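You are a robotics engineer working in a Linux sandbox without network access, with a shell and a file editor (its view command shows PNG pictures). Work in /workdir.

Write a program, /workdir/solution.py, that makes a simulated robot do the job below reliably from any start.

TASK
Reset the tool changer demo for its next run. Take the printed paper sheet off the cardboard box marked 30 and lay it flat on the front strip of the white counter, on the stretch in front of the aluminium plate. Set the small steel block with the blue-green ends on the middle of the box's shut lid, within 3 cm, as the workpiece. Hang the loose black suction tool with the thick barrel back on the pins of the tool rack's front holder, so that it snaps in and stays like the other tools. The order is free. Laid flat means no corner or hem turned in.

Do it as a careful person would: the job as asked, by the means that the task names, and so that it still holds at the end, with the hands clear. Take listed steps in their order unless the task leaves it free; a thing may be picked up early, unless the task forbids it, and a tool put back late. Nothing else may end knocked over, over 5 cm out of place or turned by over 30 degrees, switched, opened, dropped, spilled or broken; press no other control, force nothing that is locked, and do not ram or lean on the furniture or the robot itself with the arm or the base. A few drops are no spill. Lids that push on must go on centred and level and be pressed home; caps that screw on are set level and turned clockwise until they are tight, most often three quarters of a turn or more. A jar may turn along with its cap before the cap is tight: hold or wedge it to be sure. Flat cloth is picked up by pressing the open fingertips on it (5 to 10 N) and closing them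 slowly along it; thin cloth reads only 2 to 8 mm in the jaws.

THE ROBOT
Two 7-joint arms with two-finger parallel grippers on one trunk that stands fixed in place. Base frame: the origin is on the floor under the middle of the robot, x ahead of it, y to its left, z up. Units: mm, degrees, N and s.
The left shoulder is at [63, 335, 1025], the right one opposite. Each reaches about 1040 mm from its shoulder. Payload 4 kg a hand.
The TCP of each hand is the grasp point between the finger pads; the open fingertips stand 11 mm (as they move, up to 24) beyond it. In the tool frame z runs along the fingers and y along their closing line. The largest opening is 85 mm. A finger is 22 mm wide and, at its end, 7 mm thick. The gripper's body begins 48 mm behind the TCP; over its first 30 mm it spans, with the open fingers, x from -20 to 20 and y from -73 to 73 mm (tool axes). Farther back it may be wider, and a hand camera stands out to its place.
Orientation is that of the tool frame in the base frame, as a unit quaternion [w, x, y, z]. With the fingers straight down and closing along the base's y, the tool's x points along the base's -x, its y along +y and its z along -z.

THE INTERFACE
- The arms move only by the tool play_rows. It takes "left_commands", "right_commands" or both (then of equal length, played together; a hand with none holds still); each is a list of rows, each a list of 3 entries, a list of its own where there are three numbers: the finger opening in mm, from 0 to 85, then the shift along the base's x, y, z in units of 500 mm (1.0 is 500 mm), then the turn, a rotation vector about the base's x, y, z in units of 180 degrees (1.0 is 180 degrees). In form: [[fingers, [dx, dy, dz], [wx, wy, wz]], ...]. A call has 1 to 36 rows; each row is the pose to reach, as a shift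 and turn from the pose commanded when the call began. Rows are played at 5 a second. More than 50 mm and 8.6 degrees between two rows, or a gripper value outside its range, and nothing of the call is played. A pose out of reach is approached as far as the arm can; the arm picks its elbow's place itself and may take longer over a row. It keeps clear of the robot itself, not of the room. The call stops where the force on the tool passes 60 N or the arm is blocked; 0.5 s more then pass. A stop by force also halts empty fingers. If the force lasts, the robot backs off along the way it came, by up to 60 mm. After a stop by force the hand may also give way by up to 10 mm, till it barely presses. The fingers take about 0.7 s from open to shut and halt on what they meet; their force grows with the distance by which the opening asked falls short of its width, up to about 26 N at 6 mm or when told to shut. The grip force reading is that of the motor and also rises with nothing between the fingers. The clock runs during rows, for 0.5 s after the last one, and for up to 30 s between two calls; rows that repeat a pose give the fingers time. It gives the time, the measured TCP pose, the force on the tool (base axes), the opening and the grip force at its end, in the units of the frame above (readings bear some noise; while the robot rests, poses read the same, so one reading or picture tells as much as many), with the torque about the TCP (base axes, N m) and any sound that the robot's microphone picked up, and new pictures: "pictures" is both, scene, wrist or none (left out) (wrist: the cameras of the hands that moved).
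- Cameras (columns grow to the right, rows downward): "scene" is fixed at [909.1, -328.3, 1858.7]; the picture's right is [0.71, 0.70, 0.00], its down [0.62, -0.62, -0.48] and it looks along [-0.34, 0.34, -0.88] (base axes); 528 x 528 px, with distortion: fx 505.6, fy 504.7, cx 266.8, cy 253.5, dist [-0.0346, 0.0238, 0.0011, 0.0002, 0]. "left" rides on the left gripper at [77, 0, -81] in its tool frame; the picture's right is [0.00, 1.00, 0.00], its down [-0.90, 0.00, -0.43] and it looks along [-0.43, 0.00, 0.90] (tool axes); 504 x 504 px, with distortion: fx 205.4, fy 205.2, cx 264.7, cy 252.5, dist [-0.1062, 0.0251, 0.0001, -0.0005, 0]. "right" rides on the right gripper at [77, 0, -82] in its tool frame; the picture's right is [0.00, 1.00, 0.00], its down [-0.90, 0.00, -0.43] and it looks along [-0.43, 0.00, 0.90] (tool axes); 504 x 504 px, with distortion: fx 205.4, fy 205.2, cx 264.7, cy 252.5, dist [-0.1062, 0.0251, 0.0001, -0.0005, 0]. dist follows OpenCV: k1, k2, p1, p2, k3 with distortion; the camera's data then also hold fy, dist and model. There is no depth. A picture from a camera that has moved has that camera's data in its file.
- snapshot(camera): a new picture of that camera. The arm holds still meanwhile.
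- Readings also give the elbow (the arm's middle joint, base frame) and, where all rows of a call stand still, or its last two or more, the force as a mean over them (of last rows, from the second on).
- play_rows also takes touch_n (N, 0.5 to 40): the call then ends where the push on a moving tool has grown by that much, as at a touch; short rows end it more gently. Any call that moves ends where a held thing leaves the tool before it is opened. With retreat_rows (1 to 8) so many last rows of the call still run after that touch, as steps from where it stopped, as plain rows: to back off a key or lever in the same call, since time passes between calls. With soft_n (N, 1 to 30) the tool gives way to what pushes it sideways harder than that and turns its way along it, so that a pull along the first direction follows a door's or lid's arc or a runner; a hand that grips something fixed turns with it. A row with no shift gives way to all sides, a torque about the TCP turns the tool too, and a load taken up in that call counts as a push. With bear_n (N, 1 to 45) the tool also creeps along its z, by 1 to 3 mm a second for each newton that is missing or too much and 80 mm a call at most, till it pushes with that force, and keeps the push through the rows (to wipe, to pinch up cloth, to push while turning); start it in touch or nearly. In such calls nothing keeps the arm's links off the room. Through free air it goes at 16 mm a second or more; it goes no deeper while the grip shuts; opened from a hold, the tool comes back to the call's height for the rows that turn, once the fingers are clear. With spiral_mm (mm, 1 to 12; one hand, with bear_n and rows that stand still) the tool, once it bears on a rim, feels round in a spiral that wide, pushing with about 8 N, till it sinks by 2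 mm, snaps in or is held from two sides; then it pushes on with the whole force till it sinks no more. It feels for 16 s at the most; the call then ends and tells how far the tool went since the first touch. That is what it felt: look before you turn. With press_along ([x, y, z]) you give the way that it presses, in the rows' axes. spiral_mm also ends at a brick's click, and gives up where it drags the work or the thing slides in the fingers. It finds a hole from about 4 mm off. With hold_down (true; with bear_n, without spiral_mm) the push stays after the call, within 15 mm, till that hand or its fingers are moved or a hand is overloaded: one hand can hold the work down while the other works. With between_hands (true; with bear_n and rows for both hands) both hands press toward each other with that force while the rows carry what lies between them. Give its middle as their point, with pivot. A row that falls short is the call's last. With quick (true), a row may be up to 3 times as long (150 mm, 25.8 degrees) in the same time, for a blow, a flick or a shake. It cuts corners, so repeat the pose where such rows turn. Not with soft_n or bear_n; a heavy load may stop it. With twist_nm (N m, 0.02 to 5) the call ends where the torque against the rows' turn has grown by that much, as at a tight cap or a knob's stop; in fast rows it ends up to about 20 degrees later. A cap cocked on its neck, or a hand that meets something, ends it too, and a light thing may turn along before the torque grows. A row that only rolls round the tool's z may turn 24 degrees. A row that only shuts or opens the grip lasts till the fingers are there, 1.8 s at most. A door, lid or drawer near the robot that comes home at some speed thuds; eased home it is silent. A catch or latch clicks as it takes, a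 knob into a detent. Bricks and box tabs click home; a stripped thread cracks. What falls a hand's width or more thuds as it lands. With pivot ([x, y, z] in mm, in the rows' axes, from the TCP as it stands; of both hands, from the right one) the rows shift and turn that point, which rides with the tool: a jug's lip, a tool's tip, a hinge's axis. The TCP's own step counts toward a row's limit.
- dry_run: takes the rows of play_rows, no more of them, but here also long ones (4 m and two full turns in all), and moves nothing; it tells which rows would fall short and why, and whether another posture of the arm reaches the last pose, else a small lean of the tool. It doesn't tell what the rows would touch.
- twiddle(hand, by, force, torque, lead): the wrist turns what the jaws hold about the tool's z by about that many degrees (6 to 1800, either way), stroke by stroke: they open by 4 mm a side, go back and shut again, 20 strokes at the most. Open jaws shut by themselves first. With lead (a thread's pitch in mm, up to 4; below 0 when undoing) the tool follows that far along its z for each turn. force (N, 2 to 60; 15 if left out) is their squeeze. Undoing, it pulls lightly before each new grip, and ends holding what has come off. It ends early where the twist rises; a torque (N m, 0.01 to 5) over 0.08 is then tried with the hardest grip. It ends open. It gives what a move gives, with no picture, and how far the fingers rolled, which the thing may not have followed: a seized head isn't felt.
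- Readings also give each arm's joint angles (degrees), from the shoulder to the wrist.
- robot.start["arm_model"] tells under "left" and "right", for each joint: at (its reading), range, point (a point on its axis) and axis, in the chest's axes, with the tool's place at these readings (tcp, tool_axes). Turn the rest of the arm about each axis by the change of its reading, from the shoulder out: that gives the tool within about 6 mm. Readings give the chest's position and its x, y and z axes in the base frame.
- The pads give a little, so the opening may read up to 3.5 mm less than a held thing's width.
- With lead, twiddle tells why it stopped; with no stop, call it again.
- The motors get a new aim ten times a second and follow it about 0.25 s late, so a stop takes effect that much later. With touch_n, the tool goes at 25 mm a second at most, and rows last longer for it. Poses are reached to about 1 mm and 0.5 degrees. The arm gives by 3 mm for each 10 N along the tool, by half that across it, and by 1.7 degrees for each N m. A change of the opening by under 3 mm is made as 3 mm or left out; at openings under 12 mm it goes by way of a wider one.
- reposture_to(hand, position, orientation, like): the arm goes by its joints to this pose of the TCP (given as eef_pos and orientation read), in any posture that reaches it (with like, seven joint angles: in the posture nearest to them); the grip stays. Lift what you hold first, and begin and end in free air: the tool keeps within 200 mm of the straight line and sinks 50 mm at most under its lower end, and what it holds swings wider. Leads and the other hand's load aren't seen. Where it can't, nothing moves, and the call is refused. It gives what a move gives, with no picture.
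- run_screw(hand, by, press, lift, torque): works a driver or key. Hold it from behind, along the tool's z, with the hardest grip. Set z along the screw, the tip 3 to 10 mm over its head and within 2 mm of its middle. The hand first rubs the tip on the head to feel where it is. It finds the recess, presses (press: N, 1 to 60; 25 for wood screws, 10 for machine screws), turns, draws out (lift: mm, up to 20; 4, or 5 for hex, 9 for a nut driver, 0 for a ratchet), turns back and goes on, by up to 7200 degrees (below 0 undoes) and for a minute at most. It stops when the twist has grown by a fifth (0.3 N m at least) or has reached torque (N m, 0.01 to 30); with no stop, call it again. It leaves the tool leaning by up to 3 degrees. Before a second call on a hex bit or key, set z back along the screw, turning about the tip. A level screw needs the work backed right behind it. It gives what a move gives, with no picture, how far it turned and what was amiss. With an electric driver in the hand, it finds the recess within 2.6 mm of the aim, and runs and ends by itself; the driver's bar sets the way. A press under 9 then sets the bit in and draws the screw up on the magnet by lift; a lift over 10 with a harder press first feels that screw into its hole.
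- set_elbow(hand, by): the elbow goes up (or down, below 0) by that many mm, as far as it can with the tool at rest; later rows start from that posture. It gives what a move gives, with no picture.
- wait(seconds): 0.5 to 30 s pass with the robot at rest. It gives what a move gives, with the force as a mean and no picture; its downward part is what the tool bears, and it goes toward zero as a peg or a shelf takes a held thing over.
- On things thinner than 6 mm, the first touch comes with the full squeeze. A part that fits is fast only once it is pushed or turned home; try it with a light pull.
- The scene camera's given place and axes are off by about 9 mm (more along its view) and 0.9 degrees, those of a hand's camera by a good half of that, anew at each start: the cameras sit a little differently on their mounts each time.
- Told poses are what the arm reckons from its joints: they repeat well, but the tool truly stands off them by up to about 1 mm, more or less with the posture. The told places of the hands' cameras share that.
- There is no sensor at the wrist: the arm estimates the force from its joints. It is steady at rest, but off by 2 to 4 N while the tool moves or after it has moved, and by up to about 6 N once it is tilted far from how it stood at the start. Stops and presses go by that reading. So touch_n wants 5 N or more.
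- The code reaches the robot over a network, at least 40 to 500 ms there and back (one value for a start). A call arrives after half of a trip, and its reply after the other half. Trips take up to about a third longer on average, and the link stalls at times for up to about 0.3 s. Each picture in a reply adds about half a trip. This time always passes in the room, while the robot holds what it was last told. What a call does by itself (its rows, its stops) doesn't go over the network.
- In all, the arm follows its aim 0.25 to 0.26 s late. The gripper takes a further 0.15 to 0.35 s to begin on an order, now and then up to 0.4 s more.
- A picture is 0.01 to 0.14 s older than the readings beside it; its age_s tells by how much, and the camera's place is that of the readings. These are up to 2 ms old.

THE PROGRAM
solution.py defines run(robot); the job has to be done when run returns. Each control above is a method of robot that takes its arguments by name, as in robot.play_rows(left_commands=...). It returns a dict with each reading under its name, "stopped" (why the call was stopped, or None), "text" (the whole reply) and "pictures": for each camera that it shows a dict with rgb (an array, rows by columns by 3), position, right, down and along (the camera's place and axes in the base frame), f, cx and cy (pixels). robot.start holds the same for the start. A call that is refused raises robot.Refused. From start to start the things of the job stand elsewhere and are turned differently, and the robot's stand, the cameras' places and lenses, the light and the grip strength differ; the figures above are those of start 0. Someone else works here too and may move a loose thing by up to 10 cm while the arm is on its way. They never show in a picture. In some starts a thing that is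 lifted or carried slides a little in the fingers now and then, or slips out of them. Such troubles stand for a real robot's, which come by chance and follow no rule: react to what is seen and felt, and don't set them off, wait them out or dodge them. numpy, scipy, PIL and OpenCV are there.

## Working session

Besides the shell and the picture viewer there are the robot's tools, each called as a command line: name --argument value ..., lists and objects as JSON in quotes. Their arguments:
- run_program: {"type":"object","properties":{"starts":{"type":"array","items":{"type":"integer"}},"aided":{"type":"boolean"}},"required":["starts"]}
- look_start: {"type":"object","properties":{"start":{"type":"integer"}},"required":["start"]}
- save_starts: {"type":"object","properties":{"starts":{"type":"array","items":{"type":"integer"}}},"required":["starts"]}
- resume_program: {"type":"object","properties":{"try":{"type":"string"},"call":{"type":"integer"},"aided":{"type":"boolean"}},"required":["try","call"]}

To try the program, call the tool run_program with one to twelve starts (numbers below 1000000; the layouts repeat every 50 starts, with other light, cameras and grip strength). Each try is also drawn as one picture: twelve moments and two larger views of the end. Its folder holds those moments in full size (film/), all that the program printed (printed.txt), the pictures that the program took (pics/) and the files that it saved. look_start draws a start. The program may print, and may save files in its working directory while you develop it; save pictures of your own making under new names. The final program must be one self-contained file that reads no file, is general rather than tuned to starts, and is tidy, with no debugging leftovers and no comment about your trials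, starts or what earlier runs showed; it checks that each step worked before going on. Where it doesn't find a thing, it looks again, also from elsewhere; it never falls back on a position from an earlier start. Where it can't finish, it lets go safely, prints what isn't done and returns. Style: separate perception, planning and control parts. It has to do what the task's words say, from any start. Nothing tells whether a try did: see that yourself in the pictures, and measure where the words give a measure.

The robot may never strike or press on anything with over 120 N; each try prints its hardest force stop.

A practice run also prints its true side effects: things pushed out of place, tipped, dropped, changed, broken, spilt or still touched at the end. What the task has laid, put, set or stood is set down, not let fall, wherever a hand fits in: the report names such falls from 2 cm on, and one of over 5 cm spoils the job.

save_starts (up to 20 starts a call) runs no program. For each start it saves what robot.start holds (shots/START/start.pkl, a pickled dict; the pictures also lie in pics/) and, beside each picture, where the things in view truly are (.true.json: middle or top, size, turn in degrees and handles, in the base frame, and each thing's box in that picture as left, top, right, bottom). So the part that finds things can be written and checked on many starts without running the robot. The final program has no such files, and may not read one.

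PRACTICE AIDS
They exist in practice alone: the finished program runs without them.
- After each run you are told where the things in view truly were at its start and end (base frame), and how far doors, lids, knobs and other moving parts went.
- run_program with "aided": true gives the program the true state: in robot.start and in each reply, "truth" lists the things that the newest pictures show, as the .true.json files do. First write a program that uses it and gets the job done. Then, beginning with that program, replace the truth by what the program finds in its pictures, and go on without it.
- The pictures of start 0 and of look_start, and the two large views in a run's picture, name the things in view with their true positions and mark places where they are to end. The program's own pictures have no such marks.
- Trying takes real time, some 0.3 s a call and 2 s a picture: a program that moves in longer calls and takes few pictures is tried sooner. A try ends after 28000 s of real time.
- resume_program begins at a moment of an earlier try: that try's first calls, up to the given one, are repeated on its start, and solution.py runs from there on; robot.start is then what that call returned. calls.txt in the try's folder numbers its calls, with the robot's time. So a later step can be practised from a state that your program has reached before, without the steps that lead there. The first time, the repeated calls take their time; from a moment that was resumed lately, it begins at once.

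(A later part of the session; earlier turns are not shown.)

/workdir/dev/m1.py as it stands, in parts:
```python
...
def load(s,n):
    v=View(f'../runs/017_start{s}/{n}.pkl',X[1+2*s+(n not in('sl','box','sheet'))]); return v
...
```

```bash
cd /workdir && cat src/c_planning.py && cat src/d_control.py
```

```text
# ======================================================================================
# Planning
# ======================================================================================

Transfer = namedtuple("Transfer", "cost side grasp goal")

APPROACH = shift(z=-60)  # from a grasp back to where the hand waits and looks
OPENINGS = {"block": 66.0, "tool": 64.0}
BOUNDS = {  # boxes round each thing, as lowest and highest corners in its own frame
    "block": [((-25, -24, 0), (25, 24, 19))],
    "tool": [((-24, -78, -24), (24, 8, 24))],
    "box": [((-56, -84, -68), (56, 84, 0))],
    "rack": [((-40, 3, -200), (280, 75, 6)), ((50, -55, -55), (280, 25, 25))],
}


def leaning(lean):
    """A hand with its camera toward x, whose fingers lean from straight down toward x."""
    return turn(y=-lean) @ turn(x=180)


def block_grasp(lean):
    """Across the steel sides, with the fingertips just clear of the surface below."""
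    sine, cosine = np.sin(np.radians(lean)), np.cos(np.radians(lean))
    return shift(-11 * sine, 0, 3 + finger_reach(BLOCK_WIDTH) * cosine + 11 * abs(sine)) @ leaning(lean)


def tool_grasp(along, roll, pitch, depth, camera_side=1):
    """Across the tool at y = along, with the fingertips depth beyond its axis."""
    return (shift(y=along) @ turn(y=roll) @ turn(z=90 * camera_side) @ leaning(pitch)
            @ shift(z=depth - finger_reach(2 * TOOL_RADIUS)))


# By the head, so that the push goes along the pins, and rolled away from the next tool on the rack.
HANGING_GRASP = tool_grasp(-8, -25, 0, 9)


def sheet_pinch(slope, opening):
    """A hand that closes from above and below, with its lower fingertip's outer edge at the origin."""
    return leaning(90 - slope) @ turn(z=-90) @ shift(0, opening / 2 + 7, -finger_reach(opening))


def room_round(points, things):
    """Each point's distance from the counter or the nearest of the given things."""
    room = points[:, 2] - COUNTER_HEIGHT
    for name, pose in things.items():
        local = placed(inv(pose), points)
        for low, high in BOUNDS[name]:
            room = np.minimum(room, norm(local - np.clip(local, low, high), axis=1))
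    return room


def clearance(hand, opening, things):
    """Least room between the hand, taken as a set of balls, and the counter or the given things."""
    side, reach = opening / 2, finger_reach(opening)
    balls = [(lattice((-11, 11), (-side - 7, side + 7), reach), 0),
             (lattice(0, (-side - 16, side + 16), reach - 42), 14),
             (lattice(0, (-side / 3 - 44, side / 3 + 44), -62), 16),
             (lattice(0, 0, -85), 39), (lattice(0, 0, range(-130, -320, -45)), 48), (lattice(77, 0, -98), 26)]
    centres = placed(hand, np.concatenate([points for points, _ in balls]))
    radii = np.concatenate([np.full(len(points), radius) for points, radius in balls])
    return (room_round(centres, things) - radii).min()


class Reach:
    """What one arm can reach with its elbow up, and the ways there."""

    def __init__(self, start, side):
        model = start["arm_model"][side]
        shoulder, elbow, wrist = np.array(model["point"])[[1, 3, 5]]
        self.upper_arm, self.forearm, self.hand = norm(np.diff([shoulder, elbow, wrist, model["tcp"]], axis=0), axis=1)
        self.shoulder = start["chest position"] + shoulder @ np.array(start["chest axes"])
        self.outward = np.sign(self.shoulder[1])

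    def bearing(self, point):
        return heading(point - self.shoulder)

    def split(self, pose):
        """The hand's twist about the vertical, from facing away from the shoulder, and its tilt."""
        upright = turn(z=-self.bearing(spot(pose))) @ attitude(pose) @ turn(x=180)
        twist = heading((upright[0, 0] + upright[1, 1], upright[1, 0] - upright[0, 1]))
        return np.append(twist, turn_vector(turn(z=-twist) @ upright))

    def slack(self, pose):
        """Roughly how many degrees the arm's joints stay off their limits."""
        line = spot(pose) - self.hand * pose[:3, 2] - self.shoulder
        span = norm(line)
        cosine = (span ** 2 + self.forearm ** 2 - self.upper_arm ** 2) / (2 * span * self.forearm)
        dip = np.degrees(np.arccos(np.clip(cosine, -1, 1)) - np.arcsin(line[2] / span))
        forearm = (turn(z=heading(line)) @ turn(y=dip))[:3, 0]
        bend = np.degrees(np.arccos(np.clip(forearm @ pose[:3, 2], -1, 1)))
        return min((self.upper_arm + self.forearm - 5 - span) / 2, (span - 270) / 4, 113 - bend,
                   150 - abs(self.split(pose)[0]))

    def sweep(self, start, goal, step=35):
        """Poses along the straight line that turn the hand the way round that its wrist allows."""
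        first, last = self.split(start), self.split(goal)
        swing = abs(self.bearing(spot(goal)) - self.bearing(spot(start)))
        count = 1 + int(max(apart(start, goal)[0] / step, (norm(last - first) + 1.5 * swing) / 7))
        return [shift(*point) @ turn(z=self.bearing(point) + angles[0]) @ turn(*angles[1:]) @ turn(x=180)
                for point, angles in zip(np.linspace(spot(start), spot(goal), count + 1)[1:],
                                         np.linspace(first, last, count + 1)[1:])]

    def routes(self, start, goal, opening, things):
        """Free ways from start to goal, the direct one first."""
        least_room = min(12, clearance(start, opening, things) - 1, clearance(goal, opening, things) - 1)
        least_slack = min(0, self.slack(start) - 2, self.slack(goal) - 2)
        detours = [np.eye(4), shift(-25, 0, 45), shift(-70, 0, 20), shift(-70, 0, 100), shift(-170, 0, 140)]
        for first, second in sorted(product(range(len(detours)), repeat=2), key=sum):
            stops = [start, detours[first] @ start, detours[second] @ goal, goal]
            path = [pose for leg in zip(stops, stops[1:]) for pose in self.sweep(*leg)]
            if all(self.slack(pose) >= least_slack and clearance(pose, opening, things) >= least_room
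                   for pose in path):
                yield path

    def viewpoint(self, mount, target, offsets, things):
        """A hand pose that shows the target from the first of the offsets that allows it, or None."""
        for offset in offsets:
            slant = heading((offset[2], norm(offset[:2])))
            camera = shift(*target + offset) @ turn(z=heading(offset) + 180) @ leaning(slant)
            hands = [camera @ turn(z=roll) @ turn(x=-pitch) @ inv(mount)
                     for roll, pitch in product(range(0, 360, 15), (5, 15, 25))]
            hands = [hand for hand in hands if self.slack(hand) > 3 and clearance(hand, FULLY_OPEN, things) > 15]
            if hands:
                return min(hands, key=self.strain)
        return None

    def strain(self, pose):
        return abs(self.split(pose)[0]) / 5 + max(0, 20 - self.slack(pose))


def carry_path(reach, name, grasp, start, goal, things):
    """A way for the hand that keeps the held thing low over the counter till it nears the goal, or None."""
    (low, high), = BOUNDS[name]
    load = placed(inv(grasp), lattice(*np.linspace(low, high, 4).T))
    climb = goal[2, 3] - start[2, 3]
    for rise, back in product((0, 30, 60, 90), (110, 160)):
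        stops = [start, shift(z=rise) @ start, shift(z=rise + max(0, -climb)) @ goal, goal]
        if climb > 30:
            stops[2:3] = [shift(-back, 0, rise - climb) @ goal, shift(-back, 0, max(0, rise - climb)) @ goal]
        path = [pose for leg in zip(stops, stops[1:]) for pose in reach.sweep(*leg, step=18)]
        if all(clearance(pose, BLOCK_WIDTH, things) > 3 and room_round(placed(pose, load), things).min() > 5
               for pose in path):
            return path
    return None


def block_transfers(goals):
    """Ways to take the block to one of the goals, each given as (cost, pose)."""
    return [Transfer(cost + abs(lean) / 2, side, turn(z=end) @ block_grasp(lean), goal @ turn(z=end))
            for (cost, goal), side, end, lean in product(goals, ("left", "right"), (0, 180), (-20, 0, 15, 25, 35, 45))]


def tool_transfers(tool, places):
    """Ways to lay the tool down anew, cheapest where it then lies ready for the hanging grasp."""
    rolls = (-35, -20, -8, 0, 8, 20, 35)
    rolled = roll_of(tool)
    options = []
    for pick_roll, pitch, depth, camera_side in product(rolls, (0, -30, 30, -45, 45), (13, 5), (1, -1)):
        grasp = tool_grasp(-52, pick_roll - rolled, pitch, depth, camera_side)
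        for place_roll, place, yaw in product(rolls, places, (0, -25, 25, -60, 60, -110, 110)):
            new_roll = (rolled + place_roll - pick_roll + 180) % 360 - 180
            cost = (3 * max(0, abs(new_roll - 20) - 12) + abs(yaw) - depth - camera_side
                    + (abs(pick_roll) + abs(place_roll) + abs(pitch)) / 5)
            goal = shift(z=TOOL_RADIUS) @ place @ turn(z=yaw) @ inv(TOOL_MIDDLE) @ turn(y=new_roll)
            options += [Transfer(cost, "right", grasp, goal), Transfer(cost + 60, "left", grasp, goal)]
    return options


def workable(reach, hand, opening, things):
    """Whether the hand can go in to this pose and out again."""
    return all(reach.slack(pose) > 2 and clearance(pose, opening, things) > 1
               for pose in (hand, hand @ shift(z=-25), hand @ APPROACH))


def near_edge(sheet, box):
    """The middle of the sheet's edge toward the box's front, with x pointing into the sheet."""
    edges = [sheet @ turn(z=90 * k) @ shift(x=-SHEET_HALF[k % 2]) for k in range(4)]
    return max(edges, key=lambda edge: edge[:3, 0] @ box[:3, 0])


def sheet_corners(sheet):
    return placed(sheet, lattice((-1, 1), (-1, 1), 0) * (*SHEET_HALF, 0))


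# ======================================================================================
# Control
# ======================================================================================


class Setback(Exception):
    """A step did not go as planned; the job looks again and goes on from what it finds."""


class Arm:
    """One arm with its gripper and camera. aim is the pose last commanded, pose the one measured."""

    def __init__(self, robot, side):
        self.robot = robot
        self.side = side
        self.reach = Reach(robot.start, side)
        self._take(robot.start)
        self.aim = self.pose
        self.opening = min(self.width, FULLY_OPEN)
        self.told_mounts = []
        self.mount = None

    def _take(self, reply):
        w, x, y, z = reply[f"{self.side}_orientation"]
        self.pose = shift(*reply[f"{self.side}_eef_pos"])
        self.pose[:3, :3] = Rotation.from_quat([x, y, z, w]).as_matrix()
        self.width = reply[f"{self.side}_grip_width"]
        self.text = reply["text"]

    def _rows(self, path):
        return {f"{self.side}_commands": [
            [float(self.opening), ((spot(pose) - spot(self.aim)) / 500).tolist(),
             (turn_vector(pose @ inv(self.aim)) / 180).tolist()] for pose in path]}

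    def can_follow(self, path):
        stride = max(3, len(path) // 30 + 1)
        try:
            return "fall short" not in self.robot.dry_run(**self._rows(path[::stride] + path[-1:]))["text"]
        except self.robot.Refused:
            return False

    def follow(self, path):
        path = list(path) + [path[-1]]
        for first in range(0, len(path), 36):
            part = path[first:first + 36]
            reply = self.robot.play_rows(**self._rows(part))
            self._take(reply)
            if reply["stopped"] or "out of reach" in self.text:
                self.aim = self.pose
                raise Setback(reply["stopped"] or "a pose was out of reach")
            self.aim = part[-1]

    def move(self, goal, step=12):
        self.follow(self.reach.sweep(self.aim, goal, step))

    def travel(self, goal, things, opening=None):
        """Go to the goal round the things in the way."""
        widest = max(self.width, opening or 0)
        for path in self.reach.routes(self.aim, goal, widest, things):
            if self.can_follow(path):
                self.opening = self.opening if opening is None else opening
                return self.follow(path)
        raise Setback(f"no free way for the {self.side} hand")

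    def set_fingers(self, opening):
        self.opening = opening
        self.follow([self.aim] * 2)

    def ease_open(self, opening):
        """Open in small steps, so that a round thing is not set rolling."""
        for width in np.arange(self.width - 3, opening, 4):
            self.set_fingers(max(width, 0))
        self.set_fingers(opening)

    def lag(self, direction):
        """How far the springy arm is held back from its aim, against the direction."""
        return (spot(self.aim) - spot(self.pose)) @ direction

    def calibrate(self, shots):
        """Find the camera's mount from pictures, each with its hand pose, taken with fully open fingers."""
        self.told_mounts += [inv(hand) @ told_camera(picture) for picture, hand in shots]
        self.mount = true_mount([picture for picture, _ in shots], np.mean(self.told_mounts, axis=0))

    def view_of(self, picture, masked=True):
        hand = told_camera(picture) @ inv(np.mean(self.told_mounts, axis=0))
        return View(picture, hand @ self.mount, hand if masked else None, self.width)

    def picture(self):
        return self.robot.snapshot(camera=self.side)["pictures"][self.side]

    def look(self, masked=True):
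        picture = self.picture()
        self.told_mounts.append(inv(self.pose) @ told_camera(picture))
        return self.view_of(picture, masked)
```

```bash
cd /workdir && cat src/e_job.py
```

```text
class Workplace:
    """Both arms and what they have seen: looks for things and moves them about."""

    def __init__(self, robot):
        self.arms = {side: Arm(robot, side) for side in ("left", "right")}
        self.start_pictures = robot.start["pictures"]
        self.things = {}
        self.strip = None  # the middle of the front strip, in front of the plate
        self.way_back = None  # an arm that holds something, and the hand pose that sets it down again

    def others(self, *names):
        return {name: pose for name, pose in self.things.items() if name in BOUNDS and name not in names}

    def park(self, arm):
        home = shift(400, 380 * arm.reach.outward, COUNTER_HEIGHT + 300) @ leaning(25)
        if not agree(arm.aim, home, 5, 5):
            arm.travel(home, self.others(), FULLY_OPEN)

    def use(self, side):
        """The arm on that side, with the other one out of its way."""
        for arm in self.arms.values():
            if arm.side != side:
                self.park(arm)
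        return self.arms[side]

    # ---- looking

    def survey(self):
        """Calibrate the hand cameras and get a first idea of where everything is."""
        views = []
        for arm in self.arms.values():
            shots = [(self.start_pictures[arm.side], arm.pose)]
            side = arm.reach.outward
            arm.travel(shift(450, 225 * side, COUNTER_HEIGHT + 350) @ turn(z=-10 * side) @ leaning(45), {}, FULLY_OPEN)
            shots.append((arm.picture(), arm.pose))
            arm.calibrate(shots)
            views += [arm.view_of(picture) for picture, _ in shots]
        for name in BOUNDS:
            pose = find(views, LOOKS[name]._replace(threshold=0.35))
            if pose is not None:
                self.things[name] = pose
        self.survey_views = views

    def look_at(self, target, offsets, sides, masked=True):
        """A view of the target from the first offset that a hand can reach, or None."""
        for side in sides:
            arm = self.arms[side]
            goal = arm.reach.viewpoint(arm.mount, target, offsets(arm), self.others())
            if goal is not None:
                self.use(side).travel(goal, self.others(), FULLY_OPEN)
                return arm.look(masked)
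        return None

    def look_down_on(self, target, distance=230, slants=(15, 30, 45, 60)):
        def offsets(arm):
            return [placed(turn(z=arm.reach.bearing(target)) @ turn(y=-slant), (0, 0, distance)) for slant in slants]

        return self.look_at(target, offsets, ("left", "right") if target[1] > 0 else ("right", "left"))

    def views_for(self, name, slants):
        """Views from over the place where the thing was last seen, then from all along the counter."""
        if name in self.things:
            for distance in (230, 300):
                yield self.look_down_on(spot(self.things[name]), distance, slants)
        for x, y in [(560, y) for y in (-520, -260, -10, 250)] + [(760, y) for y in (130, -130, -390)]:
            yield self.look_down_on(np.array([x, y, COUNTER_HEIGHT + 100]), 300, (20, 35, 50))

    def locate(self, name, looks=None, slants=(15, 30, 45, 60)):
        """Where the thing is now, from a close view."""
        for view in filter(None, self.views_for(name, slants)):
            for look in looks or [LOOKS[name]]:
                pose = find([view], look)
                if pose is not None:
                    self.things[name], self.view = pose, view
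                    CHECK(name, pose)  #DEV
                    return pose
        raise Setback(f"the {name} is nowhere to be seen")

    def measure_rack(self):
        """The rack's exact pose, from over its left side, where the pins stand against the counter."""
        rack, views = self.locate("rack", slants=(35, 50)), []
        for offset in ((-85, 55, 90), (-35, 40, 75), (-55, 70, 55)):
            target = placed(rack, (0, 20, -20))
            offsets = [placed(attitude(rack), offset) - (back, 0, 0) for back in (0, 15, 30, 50)]
            views += filter(None, [self.look_at(target, lambda arm: offsets, ["right"])])
            rack = find_holder(views, rack) if views else rack
            if rack is None:
                raise Setback("the front holder's pins are not to be seen")
            self.things["rack"] = rack
            CHECK("rack", rack)  #DEV
        return rack

    def find_strip(self):
        rack = self.measure_rack()
        edge = find_counter_edge(self.survey_views)
        if edge is None:
            self.survey_views = list(filter(None, self.views_for("edge", None)))
            raise Setback("the counter's edge is not to be seen")
        self.strip = edge @ shift(12 + STRIP_DEPTH / 2, placed(inv(edge), spot(rack))[1] + np.mean(PLATE_SPAN))
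        return True

    def clear_place(self, along, side):
        """A place on the front strip, turned to suit the arm on that side."""
        point = placed(self.strip, (0, along, 0))
        return shift(*point) @ turn(z=self.arms[side].reach.bearing(point))

    # ---- handling

    def choose(self, name, options):
        """The cheapest of the transfers that an arm can do, or None."""
        things, opening = self.others(name), OPENINGS[name]
        for option in sorted(options, key=lambda option: option.cost):
            arm = self.arms[option.side]
            pick, place = self.things[name] @ option.grasp, option.goal @ option.grasp
            if workable(arm.reach, pick, opening, things) and workable(arm.reach, place, opening, things):
                if arm.can_follow(arm.reach.sweep(arm.aim, pick) + arm.reach.sweep(pick, place)):
                    return option
        raise Setback(f"no hand can take the {name} where it lies")

    def pick(self, name, arm, grasp):
        """Grip the thing, if a last look shows it still in its place, and lift it a little."""
        pose = self.things[name]
        arm.travel(pose @ grasp @ APPROACH, self.others(), OPENINGS[name])
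        if not still_there(arm.look(), name, pose):
            raise Setback(f"the {name} is no longer where it was")
        arm.move(pose @ grasp)
        arm.set_fingers(0)
        self.way_back = arm, arm.aim
        self.check_grip(name, arm)
        arm.move(shift(z=15) @ arm.aim, step=6)
        self.check_grip(name, arm)

    @staticmethod
    def check_grip(name, arm):
        if not 41 < arm.width < 51:
            raise Setback(f"the {name} is not in the fingers")

    def carry(self, name, arm, grasp, goal):
        """Take a held thing to the goal, no higher than the things on the way call for."""
        path = carry_path(arm.reach, name, grasp, arm.aim, goal @ grasp, self.others(name))
        if path is None:
            raise Setback(f"no free way for the {name}")
        try:
            arm.follow(path)
        finally:
            self.things[name] = shift(z=LOOKS[name].height - (arm.aim @ inv(grasp))[2, 3]) @ arm.aim @ inv(grasp)
        self.check_grip(name, arm)

    def transfer(self, name, options):
        option = self.choose(name, options)
        NOTE(option)  #DEV
        arm = self.use(option.side)
        self.pick(name, arm, option.grasp)
        self.carry(name, arm, option.grasp, shift(z=15) @ option.goal)
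        self.things[name] = option.goal
        self.set_down(arm, option.goal @ option.grasp)

    def set_down(self, arm, hand):
        """Lower what the hand holds till it rests, let go and draw back."""
        self.way_back = arm, hand
        arm.move(shift(z=3) @ hand, step=4)
        for _ in range(6):
            if arm.lag((0, 0, -1)) > 1.5:
                break
            arm.move(shift(z=-1.5) @ arm.aim)
            NOTE('down', spot(arm.aim)[2] - spot(hand)[2], arm.lag((0, 0, -1)))  #DEV
        arm.ease_open(min(arm.width + 17, FULLY_OPEN))
        self.way_back = None
        arm.move(arm.aim @ APPROACH)

    def recover(self):
        """After a setback: set down what a hand still holds, and draw that hand clear."""
        if self.way_back:
            arm, hand = self.way_back
            if arm.width > 20:
                if not agree(arm.aim, hand, 15, 5):
                    arm.travel(shift(z=15) @ hand, self.others("block", "tool"))
                self.set_down(arm, hand)
            else:
                self.way_back = None
                arm.move(shift(-15, 0, 30) @ arm.aim @ APPROACH)


class SheetStep:
    """Slide the sheet over the box's front, take it by the overhang and lay it on the strip."""

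    goal = "the sheet is laid flat on the counter's front strip"

    def __init__(self, place):
        self.place = place

    def advance(self):
        place = self.place
        on_lid = LOOKS["sheet"]._replace(height=LID_HEIGHT)
        place.things.setdefault("sheet", place.things.get("box", place.strip))
        sheet = place.locate("sheet", [on_lid, LOOKS["sheet"]], slants=(35, 45, 55))
        if sheet[2, 3] < LID_HEIGHT and self.in_place(sheet):
            return True
        if self.block_in_the_way():
            place.locate("block")
            if self.block_in_the_way():
                place.transfer("block", block_transfers(BlockStep(place).stopovers()))
        elif sheet[2, 3] < LID_HEIGHT:
            self.slide(sheet, spot(place.strip) - spot(sheet))
        else:
            box = find([place.view], LOOKS["box"])
            box = place.things["box"] = place.locate("box", slants=(45, 55)) if box is None else box
            CHECK("box", box)  #DEV
            edge = near_edge(sheet, box)
            overhang = -placed(inv(box), spot(edge))[0] - BOX_HALF[0]
            NOTE('overhang', overhang)  #DEV
            if overhang < 22:
                self.slide(sheet, (overhang - 39) * box[:3, 0])
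            else:
                self.lay_down(edge, apart(edge, sheet)[0])
        return False

    def in_place(self, sheet):
        corners = np.abs(placed(inv(self.place.strip), sheet_corners(sheet)))
        return np.all(corners[:, :2] < (STRIP_DEPTH / 2 - 15, np.ptp(PLATE_SPAN) / 2 - 10))

    def block_in_the_way(self):
        block = self.place.things.get("block")
        return block is None or (block[2, 3] < LID_HEIGHT and -135 < placed(inv(self.place.strip), spot(block))[1] < 165)

    def slide(self, sheet, way):
        """Press two fingertips on the sheet's middle and draw it along."""
        arm, opening = self.place.use("left"), 60
        press = shift(*spot(sheet)) @ attitude(self.place.strip) @ leaning(35) @ shift(8, 0, -finger_reach(opening))
        arm.travel(press @ APPROACH, self.place.others(), opening)
        if not still_there(arm.look(), "sheet", sheet):
            raise Setback("the sheet is no longer where it was")
        arm.move(shift(z=8) @ press)
        arm.move(shift(z=-1) @ press, step=3)
        NOTE('press', arm.lag((0, 0, -1)))  #DEV
        arm.move(shift(z=np.clip(arm.lag((0, 0, -1)) - 7, -7, 3)) @ arm.aim, step=2)
        arm.move(shift(*way) @ arm.aim, step=4)
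        self.place.things["sheet"] = shift(*way) @ sheet
        arm.move(shift(z=30) @ arm.aim, step=6)

    def lay_down(self, edge, half_length):
        arm = self.place.use("left")
        pinch = edge @ shift(12, 0, -6) @ sheet_pinch(26, 0)
        arm.travel(shift(*-45 * edge[:3, 0]) @ shift(z=5) @ pinch, self.place.others(), 36)
        arm.move(pinch, step=8)
        arm.set_fingers(0)
        NOTE('pinch', arm.width)  #DEV
        landing = self.place.strip @ shift(5 - half_length, 0, 3)
        self.place.things["sheet"] = self.place.strip
        arm.move(shift(-10, 0, 25) @ pinch, step=8)
        arm.move(shift(z=90) @ landing @ shift(x=20) @ sheet_pinch(26, 0), step=15)
        arm.move(shift(z=40) @ landing @ shift(x=10) @ sheet_pinch(26, 0), step=8)
        arm.move(landing @ sheet_pinch(40, 0), step=5)
        for slope, opening in ((40, 16), (50, 24), (60, 30), (70, 30), (80, 30)):
            arm.opening = opening
            arm.move(landing @ shift(x=20 - slope / 2) @ sheet_pinch(slope, opening), step=2)
        arm.move(landing @ shift(-60, 0, 2) @ sheet_pinch(80, 30), step=5)
        arm.move(shift(z=60) @ arm.aim, step=20)


class BlockStep:
    """Set the block on the middle of the lid, by way of a stop on the counter if one grasp won't do."""

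    goal = "the block is set on the middle of the box's lid"

    def __init__(self, place):
        self.place = place

    def stopovers(self):
        """Places beside the sheet's stretch from which the left hand can take the block to the box."""
        stops = [self.place.clear_place(along, "left") for along in (-190, 210)]
        return [(100 + apart(stop, self.place.things["block"])[0] / 10, stop) for stop in stops]

    def advance(self):
        place = self.place
        box = place.locate("box", slants=(40, 50, 60))
        block = place.locate("block", [LOOKS["block"], LOOKS["block on lid"]])
        if apart(block, box)[0] < 15:
            return True
        on_lid = [(abs(yaw) / 5, box @ turn(z=yaw)) for yaw in range(-45, 46, 15)]
        place.transfer("block", block_transfers(on_lid + self.stopovers()))
        return False


class ToolStep:
    """Turn the tool on the counter till it can be taken by its head, then push it onto the pins."""

    goal = "the suction tool is snapped onto the rack's front holder"

    def __init__(self, place):
        self.place = place
        self.hung = False

    def advance(self):
        place, arm = self.place, self.place.arms["right"]
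        seat = place.things["rack"] @ SEAT_TILT
        if self.hung:
            tool = self.inspect(seat, [(-70, 110, 40), (-90, 100, 50), (-120, 100, 50)])
            if tool is not None and agree(tool, seat, 4, 5):
                return True
            self.hung = False
        rough = place.locate("tool")
        tool = self.inspect(rough, [(0, 115, 90), (-40, 95, 100), (40, 95, 100), (0, 70, 120)])
        if tool is not None and workable(arm.reach, tool @ HANGING_GRASP, OPENINGS["tool"], place.others("tool")):
            place.things["tool"] = tool
            self.hang(place.use("right"), seat)
        else:
            tool = place.things["tool"] = rough if tool is None else tool
            place.transfer("tool", tool_transfers(tool, [place.clear_place(-300, "right")]))
        return False

    def inspect(self, rough, offsets):
        """The tool's exact pose from a look at its end face, or None."""
        offsets = placed(attitude(rough), offsets)
        view = self.place.look_at(spot(rough), lambda arm: offsets, ["right"])
        tool = None if view is None else find_head(view, rough)
        CHECK("tool", tool)  #DEV
        return tool

    def hang(self, arm, seat):
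        place = self.place
        place.pick("tool", arm, HANGING_GRASP)
        place.carry("tool", arm, HANGING_GRASP, seat @ shift(z=40))
        try:
            home = self.line_up(arm, seat)
            self.snap_in(arm, self.feel_for_pins(arm, seat, home), seat[:3, 2])
        except Setback:
            arm.move(shift(*40 * seat[:3, 2]) @ arm.aim, step=4)
            raise
        arm.ease_open(58)
        place.way_back, place.things["tool"], self.hung = None, seat, True
        arm.move(arm.aim @ APPROACH, step=8)

    @staticmethod
    def line_up(arm, seat):
        """Bring the holes just before the pins by sight; gives the hand pose that would seat the tool."""
        grasp, ready = HANGING_GRASP, seat @ shift(z=18)
        for _ in range(4):
            tool = find_head(arm.look(masked=False), arm.aim @ inv(grasp))
            CHECK("tool", tool)  #DEV
            if tool is None or not agree(tool @ HANGING_GRASP, arm.aim, 12, 15):
                raise Setback("the tool has shifted in the fingers")
            grasp = inv(tool) @ arm.aim
            NOTE('ready', VEC(inv(ready) @ tool))  #DEV
            if agree(tool, ready, 0.6, 1.2):
                break
            arm.move(ready @ grasp, step=5)
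        return seat @ grasp

    @staticmethod
    def feel_for_pins(arm, seat, home):
        """Bear lightly on the pins' tips and circle till they enter; gives the corrected seating pose."""
        def at(x, y, out):
            return shift(*seat[:3, :3] @ (x, y, out)) @ home

        arm.move(at(0, 0, 9.5), step=1.5)
        for radius in (0, 1.2, 2.2, 3.2, 4.2):
            if radius:
                arm.follow([at(radius * np.cos(a), radius * np.sin(a), 9.5) for a in np.linspace(0, 2 * np.pi, 16)])
            x, y, out = (spot(arm.pose) - spot(home)) @ seat[:3, :3]
            NOTE('feel', radius, x, y, out)  #DEV
            if out < 11.5:
                return at(x, y, 0)
        raise Setback("the pins did not find the tool's holes")

    @staticmethod
    def snap_in(arm, home, outward):
        """Push ever harder, by aiming the springy arm beyond the seat, till the catch is heard."""
        for beyond in (0, 12, 18, 22, 26, 32):
            arm.move(shift(*-beyond * outward) @ home, step=2)
            NOTE('push', beyond, arm.lag(-outward) - beyond)  #DEV
            if "snap" in arm.text or "click" in arm.text:
                arm.move(home, step=3)
                return
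        arm.move(home, step=3)
        raise Setback("the tool did not snap in")


def pursue(place, advance, attempts):
    """Repeat a step's look-and-act cycle till it sees its goal reached."""
    for _ in range(attempts):
        try:
            place.recover()
            if advance():
                return True
        except Setback as setback:
            print(f"Setback: {setback}.")
    return False


def run(robot):
    place = Workplace(robot)
    place.survey()
    pursue(place, place.find_strip, 3)
    for step in (SheetStep(place), BlockStep(place), ToolStep(place)):
        done = pursue(place, step.advance, 6)
        print(("Done: " if done else "Not done: ") + step.goal)
    for arm in place.arms.values():
        place.park(arm)
```

```bash
cd /workdir && ls . dev src runs && cat dev/build.sh dev/ed.py dev/pt.py && cat src/aid.py dev/aid.py 2>/dev/null
```

```text
.:
__pycache__
all.txt
dev
pics
runs
shots
solution.py
src
start0

dev:
AB.pkl
S.npy
S2.npy
X.npy
X2.npy
aid.py
base.py
build.sh
c0r.npy
c17r.npy
cal.pkl
e1.py
e2.py
e3.py
e4.py
e5.py
ed.py
gcal.py
gcal2.py
kin.py
m1.py
m2.py
m3.py
m4.py
mont.py
pt.py
t1.py
t2.py
t3.py
t4.py
t5.py
t6.py
tl.py
vis.py

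runs:
002_start1
005_start0
006_start0
007_start0
008_start0
009_start17
010_start4
011_start4
012_start4
013_start4
014_start32
015_start32
016_start32
017_start11
017_start12
017_start16
017_start23
017_start34
017_start37
017_start39
017_start43
017_start48
017_start6
018_start16

src:
a_geometry.py
b_perception.py
c_planning.py
d_control.py
e_job.py
#!/bin/bash
# build.sh [dev] [extra files]
cd /workdir
if [ "$1" = dev ]; then shift; cat src/*.py dev/aid.py "$@" > solution.py; else cat src/*.py | grep -v '#DEV' > solution.py; fi
python3 -m py_compile solution.py && wc -l solution.py
import re
class F:
    def __init__(s,n):
        import glob; s.p=glob.glob('/workdir/src/%s_*.py'%n)[0]; s.s=open(s.p).read()
    def save(s): open(s.p,'w').write(s.s)
    def fn(s,new):
        new=new.strip('\n'); m=re.match(r'( *)(def|class) (\w+)',new); ind=m.group(1)
        hits=list(re.finditer(r'^%s(def|class) %s\b'%(ind,m.group(3)),s.s,re.M)); assert len(hits)==1,(m.group(3),len(hits))
        i=hits[0].start(); e=re.search(r'\n+(?= {0,%d}\S|\Z)'%len(ind),s.s[i:]); s.s=s.s[:i]+new+s.s[i+e.start():]; s.save()
    def r(s,a,b,n=1):
        assert s.s.count(a)==n,(a,s.s.count(a)); s.s=s.s.replace(a,b); s.save()
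import pickle,time,glob
Q=[]
def LOG(*a): Q.append(a[0])
exec(open('/workdir/src/a_geometry.py').read()+open('/workdir/src/b_perception.py').read())
np.set_printoptions(precision=2,suppress=True,linewidth=170)
SS=[11,12,16,23,34,37,39,43,48,6]
def vec(T): return np.r_[spot(T),turn_vector(T)]
def handpose(p,R):
    T=shift(*p); T[:3,:3]=R; return T
def start(s): return pickle.load(open(f'/workdir/shots/{s}/start.pkl','rb'))
def pic(s,n):
    if n in('left','right'):
        d=start(s); q=d[n+'_orientation']; return dict(d['pictures'][n],tcp=d[n+'_eef_pos'],R=Rotation.from_quat(q[1:]+q[:1]).as_matrix(),width=85)
    return pickle.load(open(f'/workdir/runs/017_start{s}/{n}.pkl','rb'))
def mount(s,side):
    p=pic(s,side); return inv(handpose(p['tcp'],p['R']))@told_camera(p)
def sideof(n): return 'left' if n in('left','sl','box','sheet') else 'right'
def view(s,n):
    p=pic(s,n); return View(p,told_camera(p)@CAL[s,sideof(n)],handpose(p['tcp'],p['R']),p['width'])
def truth(s,name):
    for n in ('sr','sl','tool','block'):
        for t in pic(s,n)['truth']:
            if t['name']==name: return t
def tpose(s,k):
    H=np.array(truth(s,'front tool holder')['centre'])
    if k=='rack': return shift(*H)@turn(z=-3)@shift(*placed(SEAT_TILT,(0,-4,36)))
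    if k=='box': return shift(*H+[-27,185.3,-110])
    if k=='sheet': return shift(*H+[-27.7,185.3,-110])
    if k=='tool': return shift(*H+[-103,-176,-154])@turn(z=180)@shift(y=35)
    t=truth(s,'small sample block'); return shift(*t['centre'][:2],850)@turn(z=t['yaw'])
def draw(v,contrasts,pose,size=400,pad=15):
    P=[v._pixels(placed(inv(v.camera)@pose,np.concatenate([getattr(c,k) for c in contrasts]))) for k in('more','less')]
    lo=np.concatenate(P).min(0)-pad; n=(np.concatenate(P).max(0)+pad-lo).max(); k=size/n
    im=cv2.warpAffine(np.ascontiguousarray(v.picture['rgb'][...,::-1]),np.array([[k,0,-lo[0]*k],[0,k,-lo[1]*k]]),(size,size),flags=cv2.INTER_CUBIC)
    for p,c in zip(P,((0,0,255),(0,255,0))):
        for q in p: cv2.circle(im,tuple(((q-lo)*k*16).astype(int).tolist()),14,c,-1,cv2.LINE_AA,4)
    return im
def sheet(ims,cols,out='/workdir/pics/a.png'):
    ims=list(ims)
    while len(ims)%cols: ims.append(np.zeros_like(ims[0]))
    cv2.imwrite(out,np.vstack([np.hstack(ims[i:i+cols]) for i in range(0,len(ims),cols)]))
try: CAL=pickle.load(open('/workdir/dev/cal.pkl','rb'))
except Exception: CAL={}
NOM=shift(77.1,0,-81.7); NOM[:3,:3]=np.column_stack([[0,1,0],[-.90215,0,-.43142],[-.43142,0,.90215]])
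def meanmount(s,side):
    return np.mean([inv(handpose(p['tcp'],p['R']))@told_camera(p) for p in [pic(s,n) for n in ('right sr rack pin0 pin1 pin2 pin3 tool face block' if side=='right' else 'left sl box sheet').split()]],0)


# ---- development aids
import pickle as _pk, time as _tm
np.set_printoptions(precision=1, suppress=True, linewidth=200)
_S = dict(n=0, q=0, truth={}, calls=0)
_log = open('log.txt', 'w')
def VEC(T): return np.r_[spot(T), turn_vector(T)]
def LOG(q): _S['q'] = q; _S.setdefault('qs', []).append(round(float(q), 2))
def NOTE(*a):
    if isinstance(a[0], Transfer): a = ('transfer', a[0].cost, a[0].side, VEC(a[0].grasp @ turn(x=180)), VEC(a[0].goal))
    _log.write('[%d] ' % _S['calls'] + ' '.join('%.2f' % x if isinstance(x, (float, np.floating)) else str(x) for x in a) + '\n'); _log.flush()
_print = print
def print(*a): _print(*a); NOTE('>>', *a)
def TRUE(name):
    t = _S['truth'].get({'sheet': 'printed paper sheet', 'box': 'box top', 'block': 'small sample block', 'tool': 'suction tool', 'rack': 'front tool holder'}[name])
    return t and (t.get('centre') or t.get('top'), t.get('yaw'), t.get('tilt'))
def CHECK(name, pose):
    qs, _S['qs'] = _S.get('qs'), []
    if pose is None: return NOTE('see', name, None, 'pic', _S['n'] - 1, qs)
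    c = placed(pose, {'tool': (0, -35, 0), 'block': (0, 0, 9), 'rack': placed(SEAT_TILT, (0, 4, -36))}.get(name, (0, 0, 0))); t = TRUE(name)
    NOTE('see', name, 'pic', _S['n'] - 1, qs, c, 'yaw', heading(pose[:3, 1]) - 90, *(('roll', roll_of(pose), 'pitch', np.degrees(np.arcsin(pose[2, 1]))) if name == 'tool' else ()), *(('err', c - t[0], t[1:]) if t else ()))
_view_of = Arm.view_of
def _v(self, picture, masked=True):
    v = _view_of(self, picture, masked)
    _pk.dump(dict(picture=picture, camera=v.camera, hand=v.camera @ inv(self.mount) if masked else None, opening=self.width, truth=_S['truth']), open('v%02d.pkl' % _S['n'], 'wb')); _S['n'] += 1
    return v
Arm.view_of = _v
class _Robot:
    def __init__(s, r): s.r = r; s.start = r.start; s.Refused = r.Refused
    def __getattr__(s, k):
        def f(**a):
            _S['calls'] += 1; o = getattr(s.r, k)(**a)
            if o.get('truth'): _S['truth'] = {t['name']: t for t in o['truth']}
            x = [l for l in o['text'].split('\n') if not l.startswith(('left_', 'right_', 'chest', 'truth', 'clock')) and any(w in l for w in ('heard', 'stop', 'short', 'out of reach', 'left the', 'slid', 'slip'))]
            if x: NOTE(k, ' | '.join(x)[:260])
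            F = max([norm(o[h + '_contact_force']) for h in ('left', 'right') if h + '_contact_force' in o] + [0])
            if F > 14: NOTE('force', F)
            return o
        return f
_run = run
def run(robot):
    _run(_Robot(robot)); NOTE('cpu', _tm.process_time())
```

```bash
cd /workdir && ls runs/018_start16 runs/018_start16/film && cat runs/018_start16/log.txt | cut -c1-200
```

```text
runs/018_start16:
calls.txt
film
film.png
log.txt
pics
printed.txt
solution.py
v00.pkl
v01.pkl
v02.pkl
v03.pkl
v04.pkl
v05.pkl
v06.pkl
v07.pkl
v08.pkl
v09.pkl
v10.pkl
v11.pkl
v12.pkl
v13.pkl
v14.pkl
v15.pkl
v16.pkl
v17.pkl
v18.pkl
v19.pkl
v20.pkl
v21.pkl
v22.pkl
v23.pkl
v24.pkl
v25.pkl
v26.pkl
v27.pkl
v28.pkl
v29.pkl
v30.pkl
v31.pkl
v32.pkl
v33.pkl
v34.pkl
v35.pkl
v36.pkl
v37.pkl
v38.pkl
v39.pkl
v40.pkl
v41.pkl
v42.pkl
v43.pkl
v44.pkl
v45.pkl
v46.pkl
v47.pkl
v48.pkl
v49.pkl
v50.pkl
v51.pkl
v52.pkl
v53.pkl
v54.pkl
v55.pkl
v56.pkl
v57.pkl
v58.pkl
v59.pkl
v60.pkl
v61.pkl
v62.pkl
v63.pkl
v64.pkl
v65.pkl
v66.pkl
v67.pkl
v68.pkl
v69.pkl
v70.pkl
v71.pkl
v72.pkl
v73.pkl
v74.pkl
v75.pkl
v76.pkl
v77.pkl
v78.pkl
v79.pkl
v80.pkl
v81.pkl
v82.pkl
v83.pkl
v84.pkl
v85.pkl
v86.pkl
v87.pkl
v88.pkl
v89.pkl
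v90.pkl
v91.pkl
v92.pkl
v93.pkl
v94.pkl
v95.pkl
v96.pkl
v97.pkl
v98.pkl

runs/018_start16/film:
00_0s.png
01_29s.png
02_63s.png
03_91s.png
04_117s.png
05_166s.png
06_209s.png
07_295s.png
08_366s.png
09_457s.png
10_625s.png
11_663s.png
[11] see rack pic 4 [0.03, 0.0, 0.71, 0.63, 0.54, 0.57, 0.71] [ 756.   -60.7 1028. ] yaw 11.24 err [-17.  -20.7  -0. ] (87.0, 45)
[14] see rack pic 5 [0.67] [ 773.6  -40.  1028. ] yaw -3.53 err [ 0.6 -0.  -0. ] (87.0, 45)
[17] see rack pic 6 [0.77] [ 772.9  -39.7 1028.4] yaw -3.73 err [-0.1  0.3  0.4] (87.0, 45)
[20] see rack pic 7 [0.73] [ 773.   -39.7 1028.1] yaw -3.82 err [0.  0.3 0.1] (87.0, 45)
[25] see sheet pic 8 [0.8, 0.75] [747.5 147.7 918. ] yaw 0.21 err [2.5 2.7 0. ] (None, None)
[28] see box pic 9 [0.4, 0.65] [747.7 146.8 918. ] yaw 0.16 err [1.7 1.8 0. ] (-90.0, None)
[28] see box pic 9 [] [747.7 146.8 918. ] yaw 0.16 err [1.7 1.8 0. ] (-90.0, None)
[28] overhang -1.80
[31] there sheet 0.73 1.59 0.33
[33] press 4.38
[39] see sheet pic 11 [0.76] [714.5 145.8 918. ] yaw 0.30 err [2.5 0.8 0. ] (None, None)
[72] >> Setback: the box is nowhere to be seen.
[77] see sheet pic 21 [0.4, 0.38, 0.44, 0.31, 0.33, 0.34, 0.42, 0.33, 0.33, 0.25, 0.75] [714.2 146.  918. ] yaw 0.39 err [2.2 1.  0. ] (None, None)
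[110] >> Setback: the box is nowhere to be seen.
[115] see sheet pic 31 [0.4, 0.39, 0.44, 0.3, 0.34, 0.35, 0.41, 0.31, 0.34, 0.27, 0.74] [714.2 145.5 918. ] yaw 0.15 err [2.2 0.5 0. ] (None, None)
[121] see box pic 33 [0.42, 0.39, 0.45] [1093.9  334.1  918. ] yaw 27.38 err [348.9 189.1   0. ] (-90.0, None)
[121] see box pic 33 [] [1093.9  334.1  918. ] yaw 27.38 err [348.9 189.1   0. ] (-90.0, None)
[121] overhang 415.95
[125] pinch 1.60
[139] see sheet pic 34 [0.31, 0.76] [505.8  99.7 850. ] yaw -0.14 err [0.8 0.7 0. ] (None, None)
[139] >> Done: the sheet is laid flat on the counter's front strip
[172] >> Setback: the box is nowhere to be seen.
[196] see box pic 49 [0.28, 0.28, 0.3, 0.34, 0.39, 0.39, 0.36, 0.32, 0.27, 0.29, 0.27, 0.32, 0.32, 0.31, 0.48] [635.1 266.9 918. ] yaw -179.23 err [-109.9  121.9    0. ] (-90.0, None)
[201] see block pic 50 [0.86] [519.5 -83.7 859. ] yaw -62.62 err [-1.5 -0.7  0. ] (-62.0, 0)
[202] dry_run left hand would fall short: row 8, 9, 10, 11, 12, 13, 14, 15 (row 8: joint 7 at its end (1 is at the shoulder); short by 42.0 mm and 11.0 degrees; another posture of the arm reaches the 
[203] transfer 9.00 left [ 0.   0.  24.5 -0.   0.   0. ] [635.1 266.9 918.    0.    0.  135.8]
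[208] there block 0.93 2.60 0.06
[210] >> Setback: the block is not in the fingers.
[214] see box pic 52 [0.45] [650.  278.1 918. ] yaw -193.00 err [-95.  133.1   0. ] (-90.0, None)
[219] see block pic 53 [0.92] [ 586.6 -158.1  859. ] yaw -236.00 err [-1.4 -1.1  0. ] (-56.0, 0)
[220] transfer 16.50 left [  2.8  -0.   26.7  23.5  -0.  178.5] [650.  278.1 918.    0.    0.  -58. ]
[225] there block 0.92 3.52 0.07
[232] down 1.50 -0.45
[233] down 0.00 -0.15
[234] down -1.50 -0.35
[235] down -3.00 -0.15
[236] down -4.50 -0.25
[237] down -6.00 -0.45
[277] >> Setback: the box is nowhere to be seen.
[312] >> Setback: the box is nowhere to be seen.
[347] >> Setback: the box is nowhere to be seen.
[347] >> Not done: the block is set on the middle of the box's lid
[350] see tool pic 82 [0.37, 0.35, 0.3, 0.34, 0.38, 0.37, 0.34, 0.32, 0.28, 0.32, 0.35, 0.3, 0.33, 0.38, 0.32, 0.35, 0.32, 0.27, 0.32, 0.36, 0.32, 0.32, 0.38, 0.35, 0.35, 0.33, 0.28, 0.81] [ 670.5 -21
[353] see tool pic 83 [0.7] [ 670.2 -216.5  875.8] yaw -180.00 roll -0.49 pitch -0.90 err [ 0.2 -0.5  1.8] (-90.0, 1)
[354] transfer -10.94 right [ -1.1 -52.    8.3  -5.9  -5.9  89.9] [ 495.8 -166.7  874.    -1.1    7.5   16.8]
[357] there tool 0.76 2.25 2.44
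[363] down 1.50 1.24
[364] down 0.00 2.64
[374] see tool pic 85 [0.85] [ 501.7 -204.6  874. ] yaw 18.80 roll -0.00 pitch 0.00 err [-0.3 -1.6  0. ] (109.0, 11)
[377] see tool pic 86 [0.71] [ 502.  -203.1  874.8] yaw 19.66 roll -11.43 pitch -0.73 err [ 0.  -0.1  0.8] (109.0, 11)
[378] transfer -10.00 right [ -1.2 -52.    8.3  -6.7  -6.7  89.8] [ 495.8 -166.7  874.    -1.3    8.5   16.8]
[381] there tool 0.75 4.17 0.94
[387] down 1.50 -0.36
[388] down 0.00 1.14
[389] down -1.50 2.54
[399] see tool pic 88 [0.85] [ 499.2 -203.2  874. ] yaw 18.05 roll -0.00 pitch 0.00 err [ 0.2 -1.2  0. ] (108.0, 11)
[402] see tool pic 89 [0.7] [ 498.9 -202.1  875.1] yaw 18.53 roll -11.68 pitch -0.67 err [-0.1 -0.1  1.1] (108.0, 11)
[403] transfer -10.00 right [ -1.2 -52.    8.3  -6.5  -6.5  89.8] [ 495.8 -166.7  874.    -1.2    8.3   16.8]
[406] there tool 0.75 3.67 0.49
[412] down 1.50 0.44
[413] down 0.00 1.74
[423] see tool pic 91 [0.84] [ 507.6 -201.2  874. ] yaw 17.21 roll -0.00 pitch 0.00 err [-0.4 -1.2  0. ] (107.0, 11)
[426] see tool pic 92 [0.7] [ 507.8 -200.2  874.7] yaw 16.90 roll 11.03 pitch -0.38 err [-0.2 -0.2  0.7] (107.0, 11)
[429] there tool 0.65 0.36 2.77
[434] see tool pic 94 [0.61] [ 767.1 -121.8 1055.1] yaw -3.45 roll 0.90 pitch 45.17 err [-0.9 -0.8  1.1] (87.0, 45)
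[434] ready [-0.6 -0.  23.4  0.2  1.2  0.3]
[436] see tool pic 95 [0.59] [ 768.8 -104.8 1037.5] yaw -4.01 roll 0.38 pitch 44.89 err [-1.2 -0.8  0.5] (86.0, 45)
[436] ready [ 0.2 -0.4 -1.2 -0.1  0.2 -0.1]
[438] see tool pic 96 [0.59] [ 768.3 -106.1 1039.5] yaw -3.82 roll -0.21 pitch 45.32 err [-0.7 -1.1  1.5] (87.0, 45)
[438] ready [-0.3  0.   1.3  0.3 -0.2 -0. ]
[440] see tool pic 97 [0.59] [ 768.5 -104.9 1038.1] yaw -4.10 roll 0.45 pitch 44.93 err [-1.5 -0.9  1.1] (86.0, 45)
[440] ready [-0.  -0.1 -0.8 -0.1  0.2 -0.2]
[442] feel 0 0.38 -0.69 15.31
[443] feel 1.20 0.78 -0.53 15.44
[444] feel 2.20 -0.45 -1.29 9.69
[445] push 0 2.62
[446] play_rows heard: snap
[446] force 18.70
[446] push 12 0.50
[456] see tool pic 98 [0.67] [ 768.2  -91.8 1027.5] yaw -4.21 roll 1.17 pitch 45.75 err [-1.8  0.2  1.5] (87.0, 45)
[456] >> Done: the suction tool is snapped onto the rack's front holder
[458] cpu 46.11
```

View /workdir/start0/pics/000_scene.png

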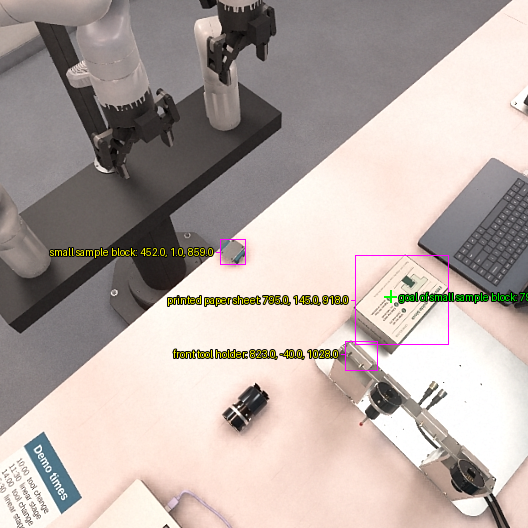

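```bash
cd /workdir && cat > dev/vv.py <<'E'
import sys,pickle,numpy as np,cv2
run=sys.argv[1]; ims=[]
size=int(sys.argv[2]); cols=int(sys.argv[3])
for n in sys.argv[4:]:
    d=pickle.load(open(f'/workdir/runs/{run}/v{int(n):02d}.pkl','rb'))
    im=cv2.resize(np.ascontiguousarray(d['picture']['rgb'][...,::-1]),(size,size),interpolation=cv2.INTER_AREA)
    cv2.putText(im,n,(4,16),0,.55,(0,0,255),2); ims.append(im)
while len(ims)%cols: ims.append(np.zeros_like(ims[0]))
cv2.imwrite('/workdir/pics/a.png',np.vstack([np.hstack(ims[i:i+cols]) for i in range(0,len(ims),cols)]))
E
python3 dev/vv.py 018_start16 420 3 1 8 11 34 39 40
```

```text
(no output)
```

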